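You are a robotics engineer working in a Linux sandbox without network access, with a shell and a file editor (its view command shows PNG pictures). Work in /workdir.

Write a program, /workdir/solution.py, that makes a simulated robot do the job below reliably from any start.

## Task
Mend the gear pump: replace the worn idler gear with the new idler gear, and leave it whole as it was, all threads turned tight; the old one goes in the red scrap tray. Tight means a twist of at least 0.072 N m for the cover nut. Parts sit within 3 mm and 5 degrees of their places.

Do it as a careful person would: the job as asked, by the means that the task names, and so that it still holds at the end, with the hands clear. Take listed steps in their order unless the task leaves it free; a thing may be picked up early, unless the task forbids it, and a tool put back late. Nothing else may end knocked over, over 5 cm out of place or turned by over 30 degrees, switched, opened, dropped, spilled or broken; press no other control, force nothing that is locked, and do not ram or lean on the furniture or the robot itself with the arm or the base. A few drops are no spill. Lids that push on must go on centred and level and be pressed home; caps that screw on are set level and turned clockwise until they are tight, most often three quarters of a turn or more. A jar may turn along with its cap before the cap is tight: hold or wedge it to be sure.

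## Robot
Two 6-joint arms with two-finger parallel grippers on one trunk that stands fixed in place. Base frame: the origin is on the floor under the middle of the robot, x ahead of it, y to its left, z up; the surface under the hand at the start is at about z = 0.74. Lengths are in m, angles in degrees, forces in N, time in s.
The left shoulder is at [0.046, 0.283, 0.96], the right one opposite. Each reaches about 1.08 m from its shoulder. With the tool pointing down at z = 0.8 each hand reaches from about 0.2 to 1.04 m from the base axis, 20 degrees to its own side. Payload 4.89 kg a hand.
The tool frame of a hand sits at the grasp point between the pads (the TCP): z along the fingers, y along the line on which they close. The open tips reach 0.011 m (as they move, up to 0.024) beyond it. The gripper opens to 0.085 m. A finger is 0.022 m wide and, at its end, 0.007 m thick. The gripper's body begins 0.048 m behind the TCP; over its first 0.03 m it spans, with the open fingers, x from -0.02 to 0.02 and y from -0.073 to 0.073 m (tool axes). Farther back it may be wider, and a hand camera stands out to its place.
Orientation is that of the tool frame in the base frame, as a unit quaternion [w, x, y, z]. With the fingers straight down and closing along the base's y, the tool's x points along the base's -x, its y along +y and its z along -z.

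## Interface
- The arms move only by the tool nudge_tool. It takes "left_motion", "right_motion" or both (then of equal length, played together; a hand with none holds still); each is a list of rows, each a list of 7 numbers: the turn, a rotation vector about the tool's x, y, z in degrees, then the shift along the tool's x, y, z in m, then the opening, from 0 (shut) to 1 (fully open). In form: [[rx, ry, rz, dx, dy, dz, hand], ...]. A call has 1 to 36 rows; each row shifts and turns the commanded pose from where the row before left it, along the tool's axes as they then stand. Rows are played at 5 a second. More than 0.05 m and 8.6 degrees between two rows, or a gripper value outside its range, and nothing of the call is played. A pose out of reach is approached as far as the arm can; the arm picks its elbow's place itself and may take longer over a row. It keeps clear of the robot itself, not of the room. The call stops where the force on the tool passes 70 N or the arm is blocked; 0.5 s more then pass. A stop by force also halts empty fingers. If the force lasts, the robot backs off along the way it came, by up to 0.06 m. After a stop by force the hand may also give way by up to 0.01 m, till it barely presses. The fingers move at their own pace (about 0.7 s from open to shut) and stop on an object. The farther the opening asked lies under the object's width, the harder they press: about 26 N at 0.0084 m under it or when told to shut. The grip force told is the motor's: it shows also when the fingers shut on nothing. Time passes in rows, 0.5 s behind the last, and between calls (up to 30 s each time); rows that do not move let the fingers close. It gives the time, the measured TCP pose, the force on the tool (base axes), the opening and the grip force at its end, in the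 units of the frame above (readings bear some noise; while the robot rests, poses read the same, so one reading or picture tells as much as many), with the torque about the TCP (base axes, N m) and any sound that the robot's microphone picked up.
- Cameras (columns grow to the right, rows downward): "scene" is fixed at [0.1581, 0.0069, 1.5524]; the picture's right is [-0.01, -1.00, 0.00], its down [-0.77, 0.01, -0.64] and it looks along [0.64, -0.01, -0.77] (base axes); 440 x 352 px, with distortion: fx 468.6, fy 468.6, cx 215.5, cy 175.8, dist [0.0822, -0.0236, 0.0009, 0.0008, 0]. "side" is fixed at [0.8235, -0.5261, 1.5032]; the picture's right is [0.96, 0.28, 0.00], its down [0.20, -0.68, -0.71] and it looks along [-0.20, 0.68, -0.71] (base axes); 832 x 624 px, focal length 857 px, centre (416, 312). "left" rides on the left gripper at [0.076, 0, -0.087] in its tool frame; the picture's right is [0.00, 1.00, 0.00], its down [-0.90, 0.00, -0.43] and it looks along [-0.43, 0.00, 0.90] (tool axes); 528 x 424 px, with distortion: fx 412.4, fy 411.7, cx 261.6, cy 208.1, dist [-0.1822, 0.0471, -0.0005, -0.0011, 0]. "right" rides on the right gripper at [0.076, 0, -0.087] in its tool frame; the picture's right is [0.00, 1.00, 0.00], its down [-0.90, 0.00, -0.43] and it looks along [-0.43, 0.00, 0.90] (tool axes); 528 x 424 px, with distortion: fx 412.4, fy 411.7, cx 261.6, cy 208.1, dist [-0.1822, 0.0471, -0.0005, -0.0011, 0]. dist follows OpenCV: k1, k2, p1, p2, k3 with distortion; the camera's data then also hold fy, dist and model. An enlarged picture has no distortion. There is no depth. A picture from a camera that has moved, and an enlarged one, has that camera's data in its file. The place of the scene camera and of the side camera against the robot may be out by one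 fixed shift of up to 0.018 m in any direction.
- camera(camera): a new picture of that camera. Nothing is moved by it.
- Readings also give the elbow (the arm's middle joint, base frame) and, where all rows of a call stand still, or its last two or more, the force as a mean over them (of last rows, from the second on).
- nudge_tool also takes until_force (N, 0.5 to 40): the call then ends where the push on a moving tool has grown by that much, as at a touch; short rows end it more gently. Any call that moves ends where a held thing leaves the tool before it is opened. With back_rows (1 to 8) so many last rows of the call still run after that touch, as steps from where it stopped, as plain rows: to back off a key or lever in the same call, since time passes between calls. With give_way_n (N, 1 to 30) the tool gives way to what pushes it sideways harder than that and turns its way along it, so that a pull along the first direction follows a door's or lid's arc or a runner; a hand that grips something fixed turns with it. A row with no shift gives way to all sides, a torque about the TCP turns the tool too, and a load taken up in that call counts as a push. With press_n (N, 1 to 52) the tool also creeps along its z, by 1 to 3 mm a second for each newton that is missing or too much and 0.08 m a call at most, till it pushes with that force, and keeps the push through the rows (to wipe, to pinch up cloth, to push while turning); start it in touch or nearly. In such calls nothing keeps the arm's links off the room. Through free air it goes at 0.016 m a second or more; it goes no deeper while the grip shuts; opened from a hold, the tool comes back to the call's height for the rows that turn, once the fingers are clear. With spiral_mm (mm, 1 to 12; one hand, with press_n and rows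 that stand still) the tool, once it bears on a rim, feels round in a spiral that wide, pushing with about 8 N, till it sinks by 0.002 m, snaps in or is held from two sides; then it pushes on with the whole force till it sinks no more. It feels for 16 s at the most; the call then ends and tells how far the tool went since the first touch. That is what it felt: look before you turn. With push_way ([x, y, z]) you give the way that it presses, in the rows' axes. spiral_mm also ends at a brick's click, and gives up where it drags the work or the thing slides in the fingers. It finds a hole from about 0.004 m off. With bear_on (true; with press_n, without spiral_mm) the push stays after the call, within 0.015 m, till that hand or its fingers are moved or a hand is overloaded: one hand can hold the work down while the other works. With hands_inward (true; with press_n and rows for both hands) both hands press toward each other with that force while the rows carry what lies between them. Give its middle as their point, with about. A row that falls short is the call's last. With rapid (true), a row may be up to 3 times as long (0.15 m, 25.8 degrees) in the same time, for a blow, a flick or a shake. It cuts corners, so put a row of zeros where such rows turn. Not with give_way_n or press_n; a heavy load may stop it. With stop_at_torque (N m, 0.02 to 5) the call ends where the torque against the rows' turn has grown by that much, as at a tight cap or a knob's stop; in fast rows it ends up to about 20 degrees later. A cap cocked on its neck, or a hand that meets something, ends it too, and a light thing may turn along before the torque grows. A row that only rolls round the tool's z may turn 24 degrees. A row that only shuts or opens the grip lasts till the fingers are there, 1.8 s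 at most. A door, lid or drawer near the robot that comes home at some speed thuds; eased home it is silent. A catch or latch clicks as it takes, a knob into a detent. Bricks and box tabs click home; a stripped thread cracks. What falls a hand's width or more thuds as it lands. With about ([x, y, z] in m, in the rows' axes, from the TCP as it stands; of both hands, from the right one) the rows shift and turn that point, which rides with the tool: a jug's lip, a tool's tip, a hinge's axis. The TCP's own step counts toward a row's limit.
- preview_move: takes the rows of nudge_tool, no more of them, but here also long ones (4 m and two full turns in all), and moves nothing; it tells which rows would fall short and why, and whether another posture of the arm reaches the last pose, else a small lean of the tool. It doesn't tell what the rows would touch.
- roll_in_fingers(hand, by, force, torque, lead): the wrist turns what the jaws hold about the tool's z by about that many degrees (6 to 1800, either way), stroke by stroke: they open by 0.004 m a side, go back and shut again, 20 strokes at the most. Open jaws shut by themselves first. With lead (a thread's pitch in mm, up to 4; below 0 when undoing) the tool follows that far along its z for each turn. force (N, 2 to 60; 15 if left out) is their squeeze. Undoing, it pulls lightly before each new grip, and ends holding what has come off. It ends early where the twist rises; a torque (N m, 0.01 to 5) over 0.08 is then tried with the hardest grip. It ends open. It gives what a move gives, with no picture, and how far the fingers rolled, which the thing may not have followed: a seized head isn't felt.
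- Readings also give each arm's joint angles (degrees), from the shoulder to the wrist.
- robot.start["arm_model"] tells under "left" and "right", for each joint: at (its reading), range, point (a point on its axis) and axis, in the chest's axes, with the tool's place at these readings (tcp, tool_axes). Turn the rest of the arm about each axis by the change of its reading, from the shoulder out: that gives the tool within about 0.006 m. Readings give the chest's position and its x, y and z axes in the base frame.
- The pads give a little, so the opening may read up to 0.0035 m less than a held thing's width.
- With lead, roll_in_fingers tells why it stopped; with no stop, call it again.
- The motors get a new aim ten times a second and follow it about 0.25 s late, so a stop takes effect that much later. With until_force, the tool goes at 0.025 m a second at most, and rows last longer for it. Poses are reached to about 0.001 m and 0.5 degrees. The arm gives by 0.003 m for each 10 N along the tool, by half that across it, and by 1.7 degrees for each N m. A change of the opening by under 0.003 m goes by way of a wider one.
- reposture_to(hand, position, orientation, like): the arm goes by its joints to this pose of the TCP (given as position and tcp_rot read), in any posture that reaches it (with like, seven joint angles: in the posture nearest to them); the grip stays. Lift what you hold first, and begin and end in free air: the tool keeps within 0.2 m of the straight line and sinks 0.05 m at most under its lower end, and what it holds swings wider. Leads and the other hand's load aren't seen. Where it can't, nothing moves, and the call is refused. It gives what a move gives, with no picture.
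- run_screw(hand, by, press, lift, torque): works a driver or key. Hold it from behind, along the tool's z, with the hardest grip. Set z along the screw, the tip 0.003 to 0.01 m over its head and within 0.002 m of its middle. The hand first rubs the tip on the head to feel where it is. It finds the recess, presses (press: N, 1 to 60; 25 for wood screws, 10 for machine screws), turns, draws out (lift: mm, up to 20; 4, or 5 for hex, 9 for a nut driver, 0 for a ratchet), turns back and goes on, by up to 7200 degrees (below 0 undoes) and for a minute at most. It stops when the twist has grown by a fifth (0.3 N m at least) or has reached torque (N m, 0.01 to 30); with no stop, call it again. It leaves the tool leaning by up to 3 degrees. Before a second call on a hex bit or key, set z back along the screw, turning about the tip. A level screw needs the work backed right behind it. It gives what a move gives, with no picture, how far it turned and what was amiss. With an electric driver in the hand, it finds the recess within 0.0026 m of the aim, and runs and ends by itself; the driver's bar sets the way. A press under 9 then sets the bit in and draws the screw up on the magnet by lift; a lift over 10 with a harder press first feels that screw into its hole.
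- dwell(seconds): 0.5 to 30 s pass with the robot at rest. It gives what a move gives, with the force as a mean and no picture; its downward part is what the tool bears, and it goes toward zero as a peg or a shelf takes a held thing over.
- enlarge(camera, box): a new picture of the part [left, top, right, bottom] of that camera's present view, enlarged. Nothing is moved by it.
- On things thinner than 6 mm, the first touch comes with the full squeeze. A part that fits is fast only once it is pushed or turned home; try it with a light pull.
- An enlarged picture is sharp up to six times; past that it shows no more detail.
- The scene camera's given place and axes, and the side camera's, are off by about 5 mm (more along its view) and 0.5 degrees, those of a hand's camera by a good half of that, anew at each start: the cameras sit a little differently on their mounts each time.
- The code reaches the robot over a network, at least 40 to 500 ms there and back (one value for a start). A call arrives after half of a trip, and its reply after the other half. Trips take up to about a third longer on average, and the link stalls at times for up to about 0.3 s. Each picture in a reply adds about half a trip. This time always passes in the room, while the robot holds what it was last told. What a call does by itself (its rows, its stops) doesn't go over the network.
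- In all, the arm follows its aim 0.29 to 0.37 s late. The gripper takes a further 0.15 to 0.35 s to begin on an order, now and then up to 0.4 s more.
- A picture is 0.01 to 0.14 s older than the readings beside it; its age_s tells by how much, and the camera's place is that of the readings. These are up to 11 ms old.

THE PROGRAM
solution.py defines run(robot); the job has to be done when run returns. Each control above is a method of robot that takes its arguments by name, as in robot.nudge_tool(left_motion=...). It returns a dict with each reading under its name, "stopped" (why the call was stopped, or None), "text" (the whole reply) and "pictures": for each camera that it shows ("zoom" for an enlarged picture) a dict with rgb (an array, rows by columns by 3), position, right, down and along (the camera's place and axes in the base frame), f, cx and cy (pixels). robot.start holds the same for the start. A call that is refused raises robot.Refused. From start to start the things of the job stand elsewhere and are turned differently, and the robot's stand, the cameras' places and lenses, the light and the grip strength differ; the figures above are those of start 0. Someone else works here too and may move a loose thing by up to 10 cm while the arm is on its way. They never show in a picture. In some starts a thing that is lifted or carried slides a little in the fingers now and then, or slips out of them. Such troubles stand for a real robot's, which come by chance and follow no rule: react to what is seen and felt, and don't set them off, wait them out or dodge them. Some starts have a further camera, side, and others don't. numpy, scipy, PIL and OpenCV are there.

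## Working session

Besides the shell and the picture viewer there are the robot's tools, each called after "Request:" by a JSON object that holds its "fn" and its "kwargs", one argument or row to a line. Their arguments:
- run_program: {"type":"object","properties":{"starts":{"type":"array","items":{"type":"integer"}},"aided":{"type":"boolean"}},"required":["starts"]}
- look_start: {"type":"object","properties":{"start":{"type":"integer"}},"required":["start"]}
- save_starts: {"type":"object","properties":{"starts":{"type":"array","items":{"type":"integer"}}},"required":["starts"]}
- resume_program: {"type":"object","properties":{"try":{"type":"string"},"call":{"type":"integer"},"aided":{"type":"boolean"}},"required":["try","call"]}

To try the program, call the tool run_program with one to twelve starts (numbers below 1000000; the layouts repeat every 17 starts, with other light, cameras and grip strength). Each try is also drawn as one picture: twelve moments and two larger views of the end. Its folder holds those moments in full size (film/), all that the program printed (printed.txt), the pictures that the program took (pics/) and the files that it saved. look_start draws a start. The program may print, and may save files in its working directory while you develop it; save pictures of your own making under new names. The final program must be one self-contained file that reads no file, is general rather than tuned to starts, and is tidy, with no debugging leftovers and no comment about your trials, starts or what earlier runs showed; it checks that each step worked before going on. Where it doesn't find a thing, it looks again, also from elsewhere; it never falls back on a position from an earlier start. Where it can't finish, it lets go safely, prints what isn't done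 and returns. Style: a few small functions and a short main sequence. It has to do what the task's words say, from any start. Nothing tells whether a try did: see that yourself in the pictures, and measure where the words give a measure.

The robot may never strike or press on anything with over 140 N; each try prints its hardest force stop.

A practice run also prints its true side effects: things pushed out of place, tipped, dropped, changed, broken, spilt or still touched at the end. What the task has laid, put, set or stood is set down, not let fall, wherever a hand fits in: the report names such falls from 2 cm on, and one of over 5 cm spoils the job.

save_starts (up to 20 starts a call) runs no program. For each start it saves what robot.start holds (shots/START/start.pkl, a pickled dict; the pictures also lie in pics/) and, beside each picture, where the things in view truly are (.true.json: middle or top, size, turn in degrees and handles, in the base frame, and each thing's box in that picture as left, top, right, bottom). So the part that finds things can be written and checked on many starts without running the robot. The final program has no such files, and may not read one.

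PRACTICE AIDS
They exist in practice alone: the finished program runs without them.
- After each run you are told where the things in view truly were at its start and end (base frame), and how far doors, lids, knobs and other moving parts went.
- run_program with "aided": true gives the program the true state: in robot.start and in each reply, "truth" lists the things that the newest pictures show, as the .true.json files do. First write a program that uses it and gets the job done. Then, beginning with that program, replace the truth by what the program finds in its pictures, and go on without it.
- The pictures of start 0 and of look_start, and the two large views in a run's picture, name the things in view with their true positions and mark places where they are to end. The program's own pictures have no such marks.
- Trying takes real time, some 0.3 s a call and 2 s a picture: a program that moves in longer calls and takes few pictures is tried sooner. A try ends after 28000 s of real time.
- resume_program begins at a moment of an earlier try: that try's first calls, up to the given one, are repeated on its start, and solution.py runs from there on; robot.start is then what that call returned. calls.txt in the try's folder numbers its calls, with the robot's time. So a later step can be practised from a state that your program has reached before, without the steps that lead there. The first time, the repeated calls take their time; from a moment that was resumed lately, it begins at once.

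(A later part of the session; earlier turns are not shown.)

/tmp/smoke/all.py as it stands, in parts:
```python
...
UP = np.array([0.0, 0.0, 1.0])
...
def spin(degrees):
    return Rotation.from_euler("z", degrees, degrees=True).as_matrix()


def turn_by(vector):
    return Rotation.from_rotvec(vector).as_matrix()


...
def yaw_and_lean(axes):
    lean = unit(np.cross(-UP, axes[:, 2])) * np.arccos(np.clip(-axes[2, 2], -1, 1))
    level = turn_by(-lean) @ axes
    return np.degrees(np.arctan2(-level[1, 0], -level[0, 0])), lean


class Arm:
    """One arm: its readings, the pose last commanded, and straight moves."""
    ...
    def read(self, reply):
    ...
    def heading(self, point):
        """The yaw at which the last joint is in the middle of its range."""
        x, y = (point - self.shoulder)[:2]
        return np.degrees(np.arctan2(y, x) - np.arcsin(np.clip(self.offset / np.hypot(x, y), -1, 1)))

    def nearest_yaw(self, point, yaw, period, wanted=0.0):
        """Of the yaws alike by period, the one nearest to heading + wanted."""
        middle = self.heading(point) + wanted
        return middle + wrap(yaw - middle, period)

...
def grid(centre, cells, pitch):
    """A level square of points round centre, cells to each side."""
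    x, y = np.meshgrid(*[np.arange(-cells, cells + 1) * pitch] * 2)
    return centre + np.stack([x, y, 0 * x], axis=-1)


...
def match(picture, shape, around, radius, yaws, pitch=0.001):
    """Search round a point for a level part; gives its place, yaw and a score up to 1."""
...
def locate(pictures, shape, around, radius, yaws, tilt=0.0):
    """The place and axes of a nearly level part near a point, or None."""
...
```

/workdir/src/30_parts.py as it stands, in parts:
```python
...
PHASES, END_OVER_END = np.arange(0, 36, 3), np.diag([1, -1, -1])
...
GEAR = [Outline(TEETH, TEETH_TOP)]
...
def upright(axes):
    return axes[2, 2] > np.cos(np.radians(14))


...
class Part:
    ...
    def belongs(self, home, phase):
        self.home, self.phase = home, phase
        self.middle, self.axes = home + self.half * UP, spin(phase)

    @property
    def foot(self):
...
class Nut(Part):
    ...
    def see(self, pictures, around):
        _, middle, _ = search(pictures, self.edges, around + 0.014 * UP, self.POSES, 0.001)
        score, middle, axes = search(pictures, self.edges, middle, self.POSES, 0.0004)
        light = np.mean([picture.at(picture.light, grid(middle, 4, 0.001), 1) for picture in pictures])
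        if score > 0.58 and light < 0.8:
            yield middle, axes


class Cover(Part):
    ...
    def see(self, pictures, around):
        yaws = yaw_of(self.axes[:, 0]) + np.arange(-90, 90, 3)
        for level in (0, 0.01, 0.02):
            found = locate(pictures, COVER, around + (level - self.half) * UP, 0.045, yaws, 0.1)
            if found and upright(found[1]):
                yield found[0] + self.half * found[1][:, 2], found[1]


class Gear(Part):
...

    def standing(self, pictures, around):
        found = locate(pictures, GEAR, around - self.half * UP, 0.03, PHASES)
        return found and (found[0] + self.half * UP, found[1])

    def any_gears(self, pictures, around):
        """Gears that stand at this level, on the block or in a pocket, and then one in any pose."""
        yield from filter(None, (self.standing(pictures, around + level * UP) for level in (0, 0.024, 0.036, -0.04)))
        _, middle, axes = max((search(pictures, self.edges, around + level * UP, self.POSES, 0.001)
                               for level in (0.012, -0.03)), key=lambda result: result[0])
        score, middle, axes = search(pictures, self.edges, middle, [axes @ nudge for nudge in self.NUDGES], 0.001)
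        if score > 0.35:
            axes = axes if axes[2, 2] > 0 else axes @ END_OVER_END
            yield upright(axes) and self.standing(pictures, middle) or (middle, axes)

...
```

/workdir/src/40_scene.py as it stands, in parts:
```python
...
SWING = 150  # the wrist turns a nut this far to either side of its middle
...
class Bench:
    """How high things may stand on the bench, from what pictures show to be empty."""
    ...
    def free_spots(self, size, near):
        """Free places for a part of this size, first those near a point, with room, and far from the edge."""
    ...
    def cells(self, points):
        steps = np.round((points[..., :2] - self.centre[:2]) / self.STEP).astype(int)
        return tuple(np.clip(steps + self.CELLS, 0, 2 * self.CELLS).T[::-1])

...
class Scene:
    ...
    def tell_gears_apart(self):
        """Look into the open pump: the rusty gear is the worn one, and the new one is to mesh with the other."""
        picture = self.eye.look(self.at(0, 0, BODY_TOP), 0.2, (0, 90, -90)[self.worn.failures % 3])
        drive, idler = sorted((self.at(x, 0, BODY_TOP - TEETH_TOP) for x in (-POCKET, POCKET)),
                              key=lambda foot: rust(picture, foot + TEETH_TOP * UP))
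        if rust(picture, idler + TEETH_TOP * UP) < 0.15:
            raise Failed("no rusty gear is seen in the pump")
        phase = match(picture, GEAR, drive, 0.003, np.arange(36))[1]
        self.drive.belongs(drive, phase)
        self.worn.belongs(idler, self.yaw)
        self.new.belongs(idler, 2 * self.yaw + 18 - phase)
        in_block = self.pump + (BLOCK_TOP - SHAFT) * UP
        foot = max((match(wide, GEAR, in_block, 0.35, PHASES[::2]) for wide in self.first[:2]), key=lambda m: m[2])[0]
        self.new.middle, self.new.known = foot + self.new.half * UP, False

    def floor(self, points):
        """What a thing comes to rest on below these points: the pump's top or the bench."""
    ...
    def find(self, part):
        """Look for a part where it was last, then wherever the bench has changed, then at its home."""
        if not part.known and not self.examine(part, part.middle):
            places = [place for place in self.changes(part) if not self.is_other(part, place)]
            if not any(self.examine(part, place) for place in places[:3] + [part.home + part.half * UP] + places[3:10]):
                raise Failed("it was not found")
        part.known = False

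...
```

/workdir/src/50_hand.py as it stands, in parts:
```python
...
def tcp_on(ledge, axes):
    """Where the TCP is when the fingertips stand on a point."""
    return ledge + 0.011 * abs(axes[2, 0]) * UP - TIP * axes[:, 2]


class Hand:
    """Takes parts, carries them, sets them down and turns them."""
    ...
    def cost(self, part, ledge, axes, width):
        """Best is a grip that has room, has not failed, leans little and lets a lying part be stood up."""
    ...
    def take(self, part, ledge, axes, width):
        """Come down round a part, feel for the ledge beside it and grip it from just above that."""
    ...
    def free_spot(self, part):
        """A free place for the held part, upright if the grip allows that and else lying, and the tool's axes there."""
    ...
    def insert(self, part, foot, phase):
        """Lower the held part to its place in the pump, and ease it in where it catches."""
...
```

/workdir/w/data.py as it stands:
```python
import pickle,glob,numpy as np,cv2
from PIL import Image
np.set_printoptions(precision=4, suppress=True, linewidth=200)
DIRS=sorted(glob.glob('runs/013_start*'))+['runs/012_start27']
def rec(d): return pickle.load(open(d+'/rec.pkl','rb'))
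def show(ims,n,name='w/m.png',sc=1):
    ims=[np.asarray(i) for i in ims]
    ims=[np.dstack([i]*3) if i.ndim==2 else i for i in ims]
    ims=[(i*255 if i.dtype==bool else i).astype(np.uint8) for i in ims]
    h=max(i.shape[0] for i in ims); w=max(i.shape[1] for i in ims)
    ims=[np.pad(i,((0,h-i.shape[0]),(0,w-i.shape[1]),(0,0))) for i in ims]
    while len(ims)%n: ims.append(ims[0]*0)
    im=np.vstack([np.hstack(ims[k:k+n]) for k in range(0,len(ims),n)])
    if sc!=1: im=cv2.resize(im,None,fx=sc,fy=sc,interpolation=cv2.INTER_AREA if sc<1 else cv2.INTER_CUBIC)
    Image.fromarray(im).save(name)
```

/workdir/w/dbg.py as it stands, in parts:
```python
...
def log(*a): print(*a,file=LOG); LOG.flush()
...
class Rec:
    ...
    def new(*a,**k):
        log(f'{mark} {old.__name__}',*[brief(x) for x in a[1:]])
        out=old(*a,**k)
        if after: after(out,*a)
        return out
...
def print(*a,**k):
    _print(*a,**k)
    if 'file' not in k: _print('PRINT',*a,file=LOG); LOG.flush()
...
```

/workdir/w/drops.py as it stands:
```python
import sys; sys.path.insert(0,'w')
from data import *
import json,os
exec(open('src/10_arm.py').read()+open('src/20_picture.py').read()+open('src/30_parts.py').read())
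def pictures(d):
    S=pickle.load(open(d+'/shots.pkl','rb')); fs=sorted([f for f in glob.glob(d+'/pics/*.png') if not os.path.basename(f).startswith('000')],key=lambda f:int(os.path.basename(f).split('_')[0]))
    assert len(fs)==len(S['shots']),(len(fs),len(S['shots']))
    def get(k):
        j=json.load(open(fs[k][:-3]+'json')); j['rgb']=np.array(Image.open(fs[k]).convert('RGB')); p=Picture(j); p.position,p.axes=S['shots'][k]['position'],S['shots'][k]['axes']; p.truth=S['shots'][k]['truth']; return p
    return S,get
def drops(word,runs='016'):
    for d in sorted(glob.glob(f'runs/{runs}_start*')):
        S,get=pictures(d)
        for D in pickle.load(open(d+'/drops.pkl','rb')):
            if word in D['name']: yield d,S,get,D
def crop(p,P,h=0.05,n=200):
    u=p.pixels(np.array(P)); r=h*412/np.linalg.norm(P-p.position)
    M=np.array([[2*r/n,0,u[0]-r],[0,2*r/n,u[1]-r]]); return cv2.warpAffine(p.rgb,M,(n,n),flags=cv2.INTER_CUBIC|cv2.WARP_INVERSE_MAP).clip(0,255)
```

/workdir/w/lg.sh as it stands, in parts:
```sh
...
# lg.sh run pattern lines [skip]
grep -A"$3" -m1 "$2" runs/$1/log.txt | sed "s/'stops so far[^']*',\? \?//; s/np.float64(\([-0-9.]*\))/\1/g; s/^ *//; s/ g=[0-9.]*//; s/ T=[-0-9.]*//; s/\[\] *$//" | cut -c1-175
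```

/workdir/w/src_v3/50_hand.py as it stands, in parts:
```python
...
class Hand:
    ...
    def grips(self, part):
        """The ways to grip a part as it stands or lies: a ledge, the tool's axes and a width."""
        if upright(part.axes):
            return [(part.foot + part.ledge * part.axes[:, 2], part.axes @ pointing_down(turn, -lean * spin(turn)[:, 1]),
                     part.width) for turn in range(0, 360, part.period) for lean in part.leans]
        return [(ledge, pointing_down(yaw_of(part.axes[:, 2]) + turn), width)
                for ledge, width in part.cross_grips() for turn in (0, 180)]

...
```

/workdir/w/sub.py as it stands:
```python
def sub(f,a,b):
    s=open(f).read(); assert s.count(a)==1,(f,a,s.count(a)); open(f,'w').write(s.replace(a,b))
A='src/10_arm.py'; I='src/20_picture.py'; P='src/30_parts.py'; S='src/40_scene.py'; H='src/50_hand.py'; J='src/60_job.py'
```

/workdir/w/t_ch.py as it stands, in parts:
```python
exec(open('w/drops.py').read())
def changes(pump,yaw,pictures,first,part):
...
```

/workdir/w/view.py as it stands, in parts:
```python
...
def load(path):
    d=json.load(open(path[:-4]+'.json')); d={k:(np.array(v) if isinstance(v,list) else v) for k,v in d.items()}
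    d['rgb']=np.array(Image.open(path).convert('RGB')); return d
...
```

```bash
cd /workdir && cat > w/t30.py <<'EOF'
import sys; sys.path.insert(0,'w')
exec(open('w/drops.py').read()); exec(open('src/40_scene.py').read()); exec(open('src/50_hand.py').read())
ims=[]
for d in sorted(glob.glob('runs/017_start*')+glob.glob('runs/020_start*')):
    S,get=pictures(d); pump,yaw=S['pump'],S['yaw']
    # the pictures up to the end of the first survey
    L=open(d+'/log.txt').read(); n=L[:L.index('= pump')].count(' picture ')
    P=[get(k) for k in range(n-8,n)]
    B=Bench(pump,yaw,P)
    behind=(B.points-pump)@B.axes[:,1]
    T={t['name']:t for k in range(n) for t in S['shots'][k]['truth']}
    lf=[t for k,t in T.items() if 'leaflet' in k or 'sheet' in k or 'card' in k or 'manual' in k]
    y=[(np.array(t.get('centre',t.get('top')))-pump)@B.axes for t in lf]
    print(d[5:],'open limit %.3f top limit %.3f'%(behind[B.open].max(),behind[B.top].max()),'leaflet',[v.round(3) for v in y], 'free cells',((B.heights==0)&B.open).sum())
    im=np.dstack([np.clip(B.heights/0.3*255*2,0,255),B.open*90+(B.heights==0)*B.open*120,B.top*100])
    ims.append(np.rot90(im,1)[:,::-1])
    pts=grid(pump,250,0.002); o=B.open[B.cells(pts)].T
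    bh=(pts-pump)@B.axes[:,1]
    assert abs(bh[o].max()-behind[B.open].max())<0.006 or bh[o].max()>0.3,(bh[o].max(),)
print(list(T))
show(ims,6)
EOF
python3 w/t30.py
```

```text
017_start34 open limit 0.204 top limit 0.331 leaflet [array([0.023, 0.302, 0.133])] free cells 14089Traceback (most recent call last):
  File "/workdir/w/t30.py", line 19, in <module>
    assert abs(bh[o].max()-behind[B.open].max())<0.006 or bh[o].max()>0.3,(bh[o].max(),)
           ^^^^^^^^^^^^^^^^^^^^^^^^^^^^^^^^^^^^^^^^^^^^^^^^^^^^^^^^^^^^^^
AssertionError: (np.float64(0.24401638644686102),)
```

```bash
cd /workdir && sed -i 's/pts=grid(pump,250,0.002); o=/pts=grid(pump,215,0.002); o=/' w/t30.py && python3 w/t30.py
```

```text
017_start34 open limit 0.204 top limit 0.331 leaflet [array([0.023, 0.302, 0.133])] free cells 14089
017_start35 open limit 0.161 top limit 0.382 leaflet [array([0.082, 0.261, 0.133])] free cells 12156
017_start36 open limit 0.164 top limit 0.424 leaflet [array([0.035, 0.304, 0.133])] free cells 12228
017_start37 open limit 0.164 top limit 0.416 leaflet [array([-0.038,  0.269,  0.133])] free cells 11673
017_start38 open limit 0.186 top limit 0.334 leaflet [array([0.05 , 0.292, 0.134])] free cells 12981
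017_start39 open limit 0.132 top limit 0.340 leaflet [array([0.087, 0.234, 0.133])] free cells 10651
017_start40 open limit 0.119 top limit 0.427 leaflet [array([0.148, 0.226, 0.133])] free cells 10554
017_start41 open limit 0.127 top limit 0.413 leaflet [array([0.144, 0.225, 0.133])] free cells 10683
017_start42 open limit 0.105 top limit 0.322 leaflet [array([-0.041,  0.252,  0.133])] free cells 9554
017_start43 open limit 0.212 top limit 0.424 leaflet [array([-0.053,  0.313,  0.132])] free cells 13565
017_start44 open limit 0.209 top limit 0.328 leaflet [array([-0.018,  0.306,  0.133])] free cells 13764
017_start45 open limit 0.172 top limit 0.336 leaflet [array([0.129, 0.278, 0.133])] free cells 12623
020_start46 open limit 0.176 top limit 0.332 leaflet [array([0.104, 0.312, 0.133])] free cells 12308
020_start47 open limit 0.200 top limit 0.436 leaflet [array([-0.017,  0.306,  0.133])] free cells 13702
020_start48 open limit 0.140 top limit 0.420 leaflet [array([-0.034,  0.252,  0.133])] free cells 10949
020_start49 open limit 0.136 top limit 0.336 leaflet [array([0.021, 0.234, 0.133])] free cells 10746
020_start50 open limit 0.144 top limit 0.419 leaflet [array([0.105, 0.272, 0.133])] free cells 11257
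020_start51 open limit 0.203 top limit 0.337 leaflet [array([0.024, 0.302, 0.133])] free cells 14011
020_start53 open limit 0.180 top limit 0.428 leaflet [array([0.035, 0.304, 0.133])] free cells 12884
020_start54 open limit 0.172 top limit 0.436 leaflet [array([-0.038,  0.269,  0.133])] free cells 12417
020_start56 open limit 0.136 top limit 0.332 leaflet [array([0.087, 0.235, 0.133])] free cells 10707
020_start59 open limit 0.104 top limit 0.322 leaflet [array([-0.04 ,  0.251,  0.133])] free cells 9624
020_start60 open limit 0.212 top limit 0.431 leaflet [array([-0.052,  0.313,  0.133])] free cells 13554
020_start61 open limit 0.209 top limit 0.334 leaflet [array([-0.018,  0.306,  0.133])] free cells 13932
['new idler gear', 'pump cover', 'cover nut', 'scrap', 'red scrap tray', 'gear block', 'leaflet']
```

View /workdir/w/m.png

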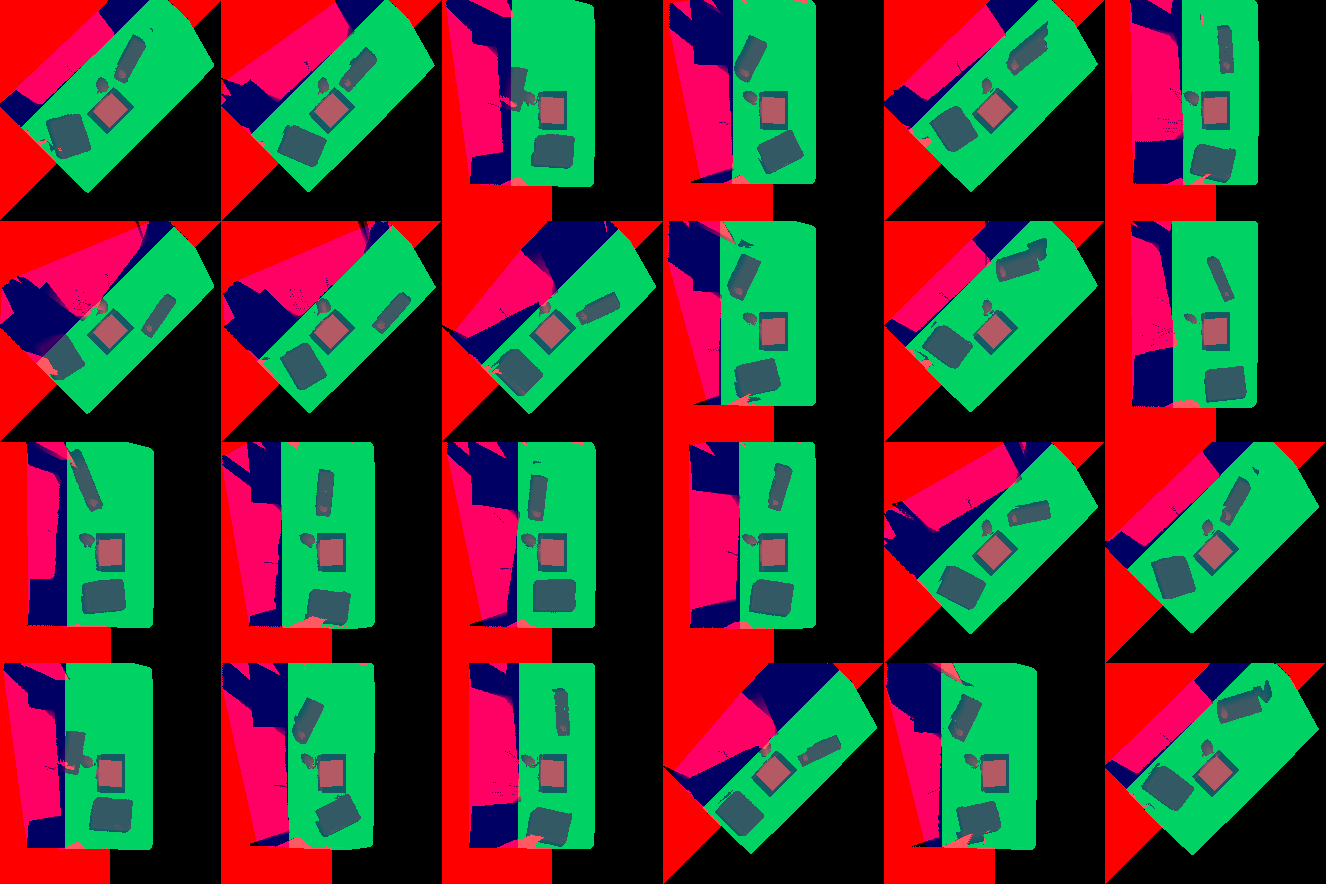

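```bash
cd /workdir && cat > w/t31.py <<'EOF'
import sys,re,time; sys.path.insert(0,'w')
exec(open('w/drops.py').read())
from multiprocessing import Pool
def job(d):
    S,get=pictures(d); L=open(d+'/log.txt').read().split('\n'); out=[]
    for i,l in enumerate(L):
        m=re.match(r'  > examine (.*?) \[(.*)\]',l)
        if not m: continue
        name=m.group(1); around=np.array(m.group(2).split(),float)/1000; ks=[]; j=i+1
        while j<len(L) and '= examined' not in L[j] and not L[j].startswith('PRINT'):
            if ' picture ' in L[j]: ks.append(int(L[j].split()[-1]))
            j+=1
        if j>=len(L) or '= examined' not in L[j]: continue
        was='True' in L[j]
        cls=Nut if 'nut' in name else Cover if 'cover' in name else Gear
        if cls is Cover: continue
        word='nut' if cls is Nut else 'worn' if 'worn' in name else 'new idler'
        part=cls(name,around,0,0); part.rusty='worn' in name
        P=[get(k) for k in ks]
        T=[t for p in P for t in p.truth if 'centre' in t and word in t['name']]
        t=min(T,key=lambda t:np.linalg.norm((np.array(t['centre'])-around)[:2])) if T else None
        dist=np.linalg.norm((np.array(t['centre'])-around)[:2]) if t else 9
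        got=None; t0=time.time()
        for n in range(1,len(P)):
            for e in P[:n]:
                for g in part.see([e,P[n]],around): got=g; break
                if got: break
            if got: break
        err=np.linalg.norm(got[0]-t['centre'])*1000 if got and t else None
        tilt=np.degrees(np.arccos(np.clip(got[1][2,2],-1,1))) if got else None
        flag=''
        if got and (err is None or err>4): flag='FALSE/ERR'
        if not got and dist<0.03: flag='MISS'
        if flag or was!=bool(got): out.append(f"{d[5:]} {name} pics {ks} was {was} now {bool(got)} dist {dist*1000:.0f} err {err and round(err,1)} tilt {tilt and round(tilt)} true z {t and t['centre'][2]} tilt {t and t['tilt']} {flag} {time.time()-t0:.0f}s")
        else: out.append('ok')
    return out
if __name__=='__main__':
    cv2.setNumThreads(1)
    with Pool(4) as p: R=sum(p.map(job,sorted(glob.glob(f'runs/{sys.argv[1]}_start*')),1),[])
    print(len(R)); print('\n'.join(r for r in R if r!='ok'))
EOF
nproc; OMP_NUM_THREADS=1 OPENBLAS_NUM_THREADS=1 timeout 560 python3 w/t31.py 020
```

```text
2
```

```bash
cd /workdir; ps aux | grep t31 | grep -v grep | wc -l; ls -la w/t31.py; sed -i 's/Pool(4)/Pool(2)/; s/^    return out$/    print("\\n".join(r for r in out if r!="ok"),flush=True); return out/' w/t31.py; grep -c "> examine" runs/020_start*/log.txt
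```

```text
0
-rw-r--r-- 1 agent agent 2177 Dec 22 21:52 w/t31.py
runs/020_start46/log.txt:14
runs/020_start47/log.txt:15
runs/020_start48/log.txt:18
runs/020_start49/log.txt:69
runs/020_start50/log.txt:29
runs/020_start51/log.txt:23
runs/020_start53/log.txt:23
runs/020_start54/log.txt:15
runs/020_start56/log.txt:41
runs/020_start59/log.txt:72
runs/020_start60/log.txt:9
runs/020_start61/log.txt:4
```

```bash
cd /workdir && cat > w/t32.py <<'EOF'
import sys,re,time; sys.path.insert(0,'w')
exec(open('w/drops.py').read())
def cases(d):
    L=open(d+'/log.txt').read().split('\n')
    for i,l in enumerate(L):
        m=re.match(r'  > examine (.*?) \[(.*)\]',l)
        if not m: continue
        name=m.group(1); around=np.array(m.group(2).split(),float)/1000; ks=[]; j=i+1
        while j<len(L) and '= examined' not in L[j] and not L[j].startswith('PRINT'):
            if ' picture ' in L[j]: ks.append(int(L[j].split()[-1]))
            j+=1
        if j<len(L) and '= examined' in L[j]: yield name,around,ks,'True' in L[j]
def job(d,most=3):
    S,get=pictures(d); n=0
    for name,around,ks,was in cases(d):
        cls=Nut if 'nut' in name else Cover if 'cover' in name else Gear
        if cls is Cover or was: continue
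        word='nut' if cls is Nut else 'worn' if 'worn' in name else 'new idler'
        T=[t for k in ks for t in S['shots'][k]['truth'] if 'centre' in t and word in t['name']]
        t=min(T,key=lambda t:np.linalg.norm((np.array(t['centre'])-around)[:2])) if T else None
        dist=np.linalg.norm((np.array(t['centre'])-around)[:2]) if t else 9
        if dist>0.035: continue
        n+=1
        if n>most: break
        part=cls(name,around,0,0); part.rusty='worn' in name
        P=[get(k) for k in ks]; got=None; t0=time.time()
        for m in range(1,len(P)):
            for e in P[:m]:
                got=next(part.see([e,P[m]],around),None)
                if got: break
            if got: break
        err=np.linalg.norm(got[0]-t['centre'])*1000 if got else None
        tilt=np.degrees(np.arccos(np.clip(got[1][2,2],-1,1))) if got else None
        print(f"{d[5:]} {name} pics {ks} now {bool(got)} around z {around[2]:.3f} dist {dist*1000:.0f} err {err and round(err,1)} tilt {tilt and round(tilt)} | true z {t['centre'][2]} tilt {t['tilt']} {time.time()-t0:.0f}s",flush=True)
if __name__=='__main__':
    for d in sorted(glob.glob(f'runs/{sys.argv[1]}_start*')): job(d)
EOF
timeout 500 python3 w/t32.py 020
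```

```text
020_start46 the new gear pics [20, 21, 22] now True around z 0.844 dist 1 err 0.7 tilt 0.0 | true z 0.804 tilt 0 0s
020_start47 the new gear pics [18, 19, 20] now True around z 0.844 dist 1 err 0.7 tilt 0.0 | true z 0.804 tilt 0 0s
020_start47 the new gear pics [31, 32, 33] now True around z 0.844 dist 24 err 0.8 tilt 0.0 | true z 0.804 tilt 0 0s
020_start50 nut 4 pics [52, 53, 54] now True around z 0.747 dist 2 err 0.9 tilt 146 | true z 0.749 tilt 146 2s
020_start50 nut 4 pics [62, 63, 64] now True around z 0.750 dist 2 err 0.9 tilt 146 | true z 0.749 tilt 146 2s
020_start51 the new gear pics [25, 26, 27] now True around z 0.849 dist 35 err 0.5 tilt 0.0 | true z 0.804 tilt 0 0s
020_start51 the new gear pics [38, 39, 40] now True around z 0.844 dist 24 err 0.7 tilt 0 | true z 0.804 tilt 0 0s
020_start51 the new gear pics [48, 49, 50] now True around z 0.850 dist 34 err 0.6 tilt 0 | true z 0.804 tilt 0 0s
020_start53 nut 3 pics [10, 11, 12] now False around z 0.750 dist 29 err None tilt None | true z 0.842 tilt 0 5s
020_start53 the worn gear pics [31, 32, 33] now True around z 0.844 dist 1 err 0.6 tilt 0 | true z 0.804 tilt 0 0s
020_start53 the worn gear pics [41, 42, 43] now True around z 0.844 dist 19 err 0.4 tilt 0 | true z 0.804 tilt 0 0s
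020_start59 the new gear pics [28, 29, 30] now True around z 0.766 dist 29 err 0.6 tilt 0 | true z 0.802 tilt 0 0s
020_start59 the new gear pics [65, 66, 67] now True around z 0.766 dist 28 err 0.6 tilt 0 | true z 0.802 tilt 0 0s
020_start59 the new gear pics [102, 103, 104] now True around z 0.766 dist 26 err 0.7 tilt 0 | true z 0.802 tilt 0 0s
020_start61 nut 1 pics [8, 9, 10] now False around z 0.750 dist 25 err None tilt None | true z 0.842 tilt 0 5s
```

```bash
cd /workdir && cat > w/t33.py <<'EOF'
import sys,re,time; sys.path.insert(0,'w')
exec(open('w/t32.py').read().split("if __name__")[0]); exec(open('src/40_scene.py').read()); exec(open('src/50_hand.py').read())
d='runs/020_start49'; S,get=pictures(d); pump,yaw=S['pump'],S['yaw']
L=open(d+'/log.txt').read().split('\n')
i=[k for k,l in enumerate(L) if 'provoked' in l and 'new gear' in l][0]
print('\n'.join(l[:170] for l in L[i:i+140] if not l.startswith('      #') or 'picture' in l)[:3000])
for k in range(20,40):
    T=[t for t in S['shots'][k]['truth'] if t['name']=='new idler gear']
    if T: print(k,((np.array(T[0]['centre'])-pump)@spin(yaw)).round(3),T[0]['tilt'],end='; ')
EOF
python3 w/t33.py
```

```text
!!! provoked drop put_in the new gear across [120.7  -6.3 180.7]
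PRINT put_in, the new gear: it slipped out of the fingers
  > free the new gear
  > let_go the new gear
>> put_in the new gear
  > examine the new gear [690.8 405.8 766.1]
      #272 picture 24
      #274 picture 25
      #276 picture 26
  = examined False mine [690.8 405.8 766.1] tilt 0 yaw 19 | new idler gear est-true [-59.2   2.8 -35.9] yaw -16.0 tilt 0
  > changes the new gear
      #278 picture 27
      #280 picture 28
      #282 picture 29
      #284 picture 30
      #286 picture 31
      #288 picture 32
      #290 picture 33
  = changes [[np.float64(224.0), np.float64(-80.0)], [np.float64(164.0), np.float64(-122.0)], [np.float64(166.0), np.float64(-80.0)], [np.float64(22.0), np.float64(-20.0)
  > examine the new gear [794.1 331.9 766.1]
      #292 picture 34
      #294 picture 35
      #296 picture 36
  = examined False mine [690.8 405.8 766.1] tilt 0 yaw 19 | new idler gear est-true [-59.2   2.8 -35.9] yaw -16.0 tilt 0
  > examine the new gear [734.1 289.9 766.1]
      #298 picture 37
      #300 picture 38
      #302 picture 39
  = examined False mine [690.8 405.8 766.1] tilt 0 yaw 19 | new idler gear est-true [-59.2   2.8 -35.9] yaw -16.0 tilt 0
  > examine the new gear [736.1 331.9 766.1]
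      #304 picture 40
      #306 picture 41
      #308 picture 42
  = examined False mine [690.8 405.8 766.1] tilt 0 yaw 19 | new idler gear est-true [-59.2   2.8 -35.9] yaw -16.0 tilt 0
  > examine the new gear [585.6 411.9 804.1]
      #310 picture 43
      #312 picture 44
      #314 picture 45
  = examined False mine [690.8 405.8 766.1] tilt 0 yaw 19 | new idler gear est-true [-59.2   2.8 -35.9] yaw -16.0 tilt 0
  > examine the new gear [592.1 391.9 844.1]
      #316 picture 46
      #318 picture 47
      #320 picture 48
  = examined False mine [690.8 405.8 766.1] tilt 0 yaw 19 | new idler gear est-true [-59.2   2.8 -35.9] yaw -16.0 tilt 0
  > examine the new gear [786.1 413.9 766.1]
      #322 picture 49
      #324 picture 50
      #326 picture 51
  = examined False mine [690.8 405.8 766.1] tilt 0 yaw 19 | new idler gear est-true [-59.2   2.8 -35.9] yaw -16.0 tilt 0
  > examine the new gear [382.1 421.9 766.1]
      #328 picture 52
      #330 picture 53
      #332 picture 54
  = examined False mine [690.8 405.8 766.1] tilt 0 yaw 19 | new idler gear est-true [-59.2   2.8 -35.9] yaw -16.0 tilt 0
  > examine the new gear [676.1 755.9 766.1]
PRINT put_in, the new gear: the arm was stopped in row 13 (left hand): the force on the tool passed its limit at 76 N (the readings are from after the stop); the commande
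  > free the new gear
  > let_go the new gear
>> put_in the new gear
  > examine the new gear [690.8 405.8 766.1]
      #335 picture 55
      #337 picture 56
      #339 picture 57
  = examined False mine [690.8 405.8 766.1] tilt 0 yaw 19 | new idler gear est-true [-59.2   2.8 -35.9] yaw -16.0 tilt 0
  > changes the new gear
      #341 picture 58
      #343 picture 59
      #345 pictu
20 [ 0.193 -0.01   0.05 ] 0; 21 [ 0.193 -0.01   0.05 ] 0; 22 [ 0.193 -0.01   0.05 ] 0; 23 [ 0.193 -0.01   0.05 ] 0; 24 [ 0.18  -0.009  0.062] 0; 25 [ 0.18  -0.009  0.062] 0; 26 [ 0.18  -0.009  0.062] 0; 27 [ 0.18  -0.009  0.062] 0; 28 [ 0.18  -0.009  0.062] 0; 29 [ 0.18  -0.009  0.062] 0; 30 [ 0.18  -0.009  0.062] 0; 31 [ 0.18  -0.009  0.062] 0; 32 [ 0.18  -0.009  0.062] 0; 33 [ 0.18  -0.009  0.062] 0; 34 [ 0.18  -0.009  0.062] 0; 35 [ 0.18  -0.009  0.062] 0; 36 [ 0.18  -0.009  0.062] 0; 37 [ 0.18  -0.009  0.062] 0; 38 [ 0.18  -0.009  0.062] 0; 39 [ 0.18  -0.009  0.062] 0; 
```

```bash
cd /workdir && python3 - <<'EOF'
exec(open('w/sub.py').read())
sub(P,"""        self.middle, self.axes = home + self.half * UP, spin(phase)
""","""        self.middle, self.axes = home + self.half * UP, spin(phase)
        self.haunts = [self.middle]  # places at which the part would not show as a change
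""")
sub(P,"""    def standing(self, pictures, around):
        found = locate(pictures, GEAR, around - self.half * UP, 0.03, PHASES)
""","""    def standing(self, pictures, around, radius=0.028):
        found = locate(pictures, GEAR, around - self.half * UP, radius, PHASES)
""")
sub(P,"""        yield from filter(None, (self.standing(pictures, around + level * UP) for level in (0, 0.024, 0.036, -0.04)))
""","""        yield from filter(None, (self.standing(pictures, around + level * UP, radius)
                                 for radius in (0.028, 0.075) for level in (0, 0.024, 0.036, -0.04)))
""")
sub(S,"""        self.new.middle, self.new.known = foot + self.new.half * UP, False
""","""        self.new.middle, self.new.known = foot + self.new.half * UP, False
        self.new.haunts.append(self.new.middle)
""")
sub(S,"""        \"\"\"Look for a part where it was last, then wherever the bench has changed, then at its home.\"\"\"""","""        \"\"\"Look for a part where it was last, then wherever the bench has changed, and where it stood at first.\"\"\"""")
sub(S,"""places[:3] + [part.home + part.half * UP] + places[3:10]""","""places[:3] + part.haunts + places[3:10]""")
EOF
cat > w/t34.py <<'EOF'
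import sys,re,time,types; sys.path.insert(0,'w')
exec(open('w/t32.py').read().split("if __name__")[0]); exec(open('src/40_scene.py').read()); exec(open('src/50_hand.py').read())
S,get=pictures('runs/020_start49'); g=Gear('g',np.zeros(3),0,0)
for ks,around in (((24,25),[690.8,405.8,766.1]),((34,35),[794.1,331.9,766.1]),((40,41),[736.1,331.9,766.1])):
    got=next(g.see([get(k) for k in ks],np.array(around)/1000),None); T=[t for t in S['shots'][24]['truth'] if t['name']=='new idler gear'][0]
    print(ks,got and ((got[0]-T['centre'])*1000).round(1))
rng=np.random.default_rng(0)
for n in (0,5,9,14):
    d=f'runs/016_start{n}'; S,get=pictures(d); pump,yaw=S['pump'],S['yaw']
    start=pickle.load(open(f'shots/{n}/start.pkl','rb')); side='left' if glob.glob(d+'/pics/01*_left.png') else 'right'
    arm=Arm(types.SimpleNamespace(start=start),side); B=Bench(pump,yaw,[get(k) for k in range(8)])
    scene=types.SimpleNamespace(eye=types.SimpleNamespace(arm=arm),bench=B,pump=pump,yaw=yaw); hand=Hand(scene); out=[]
    for cls,tilts in ((Nut,(97,97,97,146,146)),(Gear,(90,90,90,45,45,30))):
        for tilt in tilts:
            part=cls('p',pump,yaw,arm.heading(pump)+SWING if cls is Nut else arm.nearest_yaw(pump,yaw,180))
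            spots=B.free_spots(part.size,pump+rng.normal(size=3)*0.15); spot=spots[rng.integers(min(len(spots),300))]
            part.axes=spin(rng.uniform(0,360))@turn_by([0,np.radians(tilt),0]); part.middle=spot+part.rest*UP; story=f'{cls.__name__}{tilt}'; t0=time.time()
            for k in range(5):
                ledge,axes,width=min(part.grips(),key=lambda g:hand.cost(part,*g)); c=hand.cost(part,ledge,axes,width)
                tcp=tcp_on(ledge,axes)+part.gap*UP; arm.position,arm.axes,arm.width=tcp,axes,width
                if -1 in part.ends and part.axes[:,2]@axes[:,2]>0: part.axes=part.axes@END_OVER_END
                hand.held,hand.grasp=(part.middle-tcp)@axes*[1,0,1],part.axes.T@axes
                story+=f' take(lean {np.degrees(np.linalg.norm(yaw_and_lean(axes)[1])):.0f} w{width*1000:.0f} c{c:.0f})'
                if upright(part.axes) and (hand.grasp[2,2]<-0.999 or cls is not Nut): story+=' DONE'; break
                try: spot,tool=hand.free_spot(part)
                except Failed as e: story+=f' {e}'; break
                story+=f' set(tilt {np.degrees(np.arccos(np.clip(part.axes[2,2],-1,1))):.0f} lean {np.degrees(np.linalg.norm(yaw_and_lean(tool)[1])):.0f})'
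            print(n,story,f'{time.time()-t0:.1f}s')
EOF
timeout 550 python3 w/t34.py
```

```text
(24, 25) [ 0.1 -0.6 -0.1]
(34, 35) [-0.2 -0.2 -0.3]
(40, 41) [ 0.  -0.4 -0. ]
0 Nut97 take(lean 49 w14 c0) set(tilt 0 lean 48) take(lean 0 w13 c1) DONE 0.0s
0 Nut97 take(lean 49 w14 c0) set(tilt 0 lean 48) take(lean 0 w13 c1) DONE 0.5s
0 Nut97 take(lean 23 w14 c0) set(tilt 95 lean 21) take(lean 49 w14 c0) set(tilt 0 lean 46) take(lean 0 w13 c1) DONE 0.0s
0 Nut146 take(lean 49 w14 c1) set(tilt 95 lean 2) take(lean 49 w14 c0) set(tilt 0 lean 46) take(lean 0 w13 c0) DONE 0.0s
0 Nut146 take(lean 23 w14 c5) set(tilt 95 lean 28) take(lean 49 w14 c0) set(tilt 0 lean 46) take(lean 0 w13 c1) DONE 0.9s
0 Gear90 take(lean 49 w36 c0) set(tilt 0 lean 41) take(lean 0 w12 c0) DONE 0.4s
0 Gear90 take(lean 49 w36 c0) set(tilt 0 lean 41) take(lean 0 w12 c0) DONE 0.0s
0 Gear90 take(lean 49 w36 c0) set(tilt 0 lean 41) take(lean 0 w12 c0) DONE 0.0s
0 Gear45 take(lean 23 w36 c0) set(tilt 0 lean 22) take(lean 0 w12 c0) DONE 0.0s
0 Gear45 take(lean 49 w36 c17) set(tilt 0 lean 4) take(lean 0 w12 c0) DONE 0.1s
0 Gear30 take(lean 49 w36 c4) set(tilt 0 lean 19) take(lean 0 w12 c0) DONE 0.1s
5 Nut97 take(lean 49 w14 c8) set(tilt 0 lean 48) take(lean 0 w13 c1) DONE 0.1s
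5 Nut97 take(lean 23 w14 c0) set(tilt 95 lean 21) take(lean 49 w14 c0) set(tilt 0 lean 46) take(lean 0 w13 c2) DONE 0.0s
5 Nut97 take(lean 0 w14 c36) set(tilt 95 lean 2) take(lean 49 w14 c0) set(tilt 0 lean 46) take(lean 0 w13 c1) DONE 0.7s
5 Nut146 take(lean 23 w14 c2) set(tilt 95 lean 28) take(lean 49 w14 c0) set(tilt 0 lean 46) take(lean 0 w13 c1) DONE 2.2s
5 Nut146 take(lean 49 w14 c1) set(tilt 95 lean 2) take(lean 49 w14 c0) set(tilt 0 lean 46) take(lean 0 w13 c2) DONE 0.0s
5 Gear90 take(lean 23 w36 c0) set(tilt 95 lean 28) take(lean 49 w36 c0) set(tilt 0 lean 46) take(lean 0 w12 c0) DONE 0.2s
5 Gear90 take(lean 0 w36 c0) set(tilt 95 lean 5) take(lean 49 w36 c0) set(tilt 0 lean 46) take(lean 0 w12 c0) DONE 0.1s
5 Gear90 take(lean 23 w36 c0) set(tilt 95 lean 28) take(lean 49 w36 c0) set(tilt 0 lean 46) take(lean 0 w12 c0) DONE 0.2s
5 Gear45 take(lean 0 w36 c0) set(tilt 0 lean 45) take(lean 0 w12 c0) DONE 0.0s
5 Gear45 take(lean 0 w36 c0) set(tilt 0 lean 45) take(lean 0 w12 c0) DONE 0.0s
5 Gear30 take(lean 0 w36 c0) set(tilt 0 lean 30) take(lean 0 w12 c0) DONE 0.0s
9 Nut97 take(lean 0 w14 c8) set(tilt 95 lean 2) take(lean 49 w14 c0) set(tilt 0 lean 46) take(lean 0 w13 c0) DONE 0.4s
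9 Nut97 take(lean 49 w14 c0) set(tilt 0 lean 48) take(lean 0 w13 c0) DONE 0.0s
9 Nut97 take(lean 0 w14 c3) set(tilt 95 lean 2) take(lean 49 w14 c0) set(tilt 0 lean 46) take(lean 0 w13 c0) DONE 0.4s
9 Nut146 take(lean 0 w14 c3) set(tilt 95 lean 51) take(lean 49 w14 c0) set(tilt 0 lean 46) take(lean 0 w13 c0) DONE 0.7s
9 Nut146 take(lean 23 w14 c3) set(tilt 95 lean 28) take(lean 49 w14 c0) set(tilt 0 lean 46) take(lean 0 w13 c0) DONE 0.5s
9 Gear90 take(lean 49 w36 c0) set(tilt 0 lean 41) take(lean 0 w12 c0) DONE 0.0s
9 Gear90 take(lean 23 w36 c0) set(tilt 95 lean 28) take(lean 49 w36 c0) set(tilt 0 lean 46) take(lean 0 w12 c0) DONE 0.1s
9 Gear90 take(lean 0 w12 c2) set(tilt 95 lean 5) take(lean 49 w36 c0) set(tilt 0 lean 36) take(lean 0 w12 c0) DONE 0.3s
9 Gear45 take(lean 23 w36 c0) set(tilt 0 lean 22) take(lean 0 w12 c0) DONE 0.0s
9 Gear45 take(lean 23 w36 c0) set(tilt 0 lean 22) take(lean 0 w12 c0) DONE 0.0s
9 Gear30 take(lean 0 w36 c0) set(tilt 0 lean 30) take(lean 0 w12 c0) DONE 0.0s
14 Nut97 take(lean 49 w14 c0) set(tilt 0 lean 48) take(lean 0 w13 c0) DONE 0.0s
14 Nut97 take(lean 49 w14 c3) set(tilt 0 lean 48) take(lean 0 w13 c1) DONE 0.0s
14 Nut97 take(lean 49 w14 c0) set(tilt 0 lean 48) take(lean 0 w13 c1) DONE 0.0s
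14 Nut146 take(lean 23 w14 c3) set(tilt 95 lean 28) take(lean 49 w14 c0) set(tilt 0 lean 46) take(lean 0 w13 c1) DONE 0.2s
14 Nut146 take(lean 0 w14 c11) there is no free place for it 1.9s
14 Gear90 take(lean 23 w36 c0) set(tilt 95 lean 28) take(lean 49 w36 c0) set(tilt 0 lean 36) take(lean 0 w12 c0) DONE 0.1s
14 Gear90 take(lean 49 w36 c0) set(tilt 0 lean 41) take(lean 0 w12 c0) DONE 0.0s
14 Gear90 take(lean 23 w36 c0) set(tilt 95 lean 28) take(lean 49 w36 c0) set(tilt 0 lean 36) take(lean 0 w12 c0) DONE 0.1s
14 Gear45 take(lean 0 w36 c0) set(tilt 0 lean 45) take(lean 0 w12 c0) DONE 0.0s
14 Gear45 take(lean 0 w12 c3) set(tilt 0 lean 45) take(lean 0 w12 c0) DONE 0.0s
14 Gear30 take(lean 0 w36 c0) set(tilt 0 lean 30) take(lean 0 w12 c0) DONE 0.0s
```

```bash
cd /workdir && python3 w/smoke.py 5 2>&1 | tail -4 && rm -rf w/src_v4 && cp -r src w/src_v4 && cat src/*.py w/dbg.py w/prov.py > solution.py && python3 -m py_compile solution.py
```

```text
new gear est-true [ 0.  -1.2 -0.2]
The pump is mended.
ended at 821.7000000000063 s, calls 351
cpu 4.738659620285034
```

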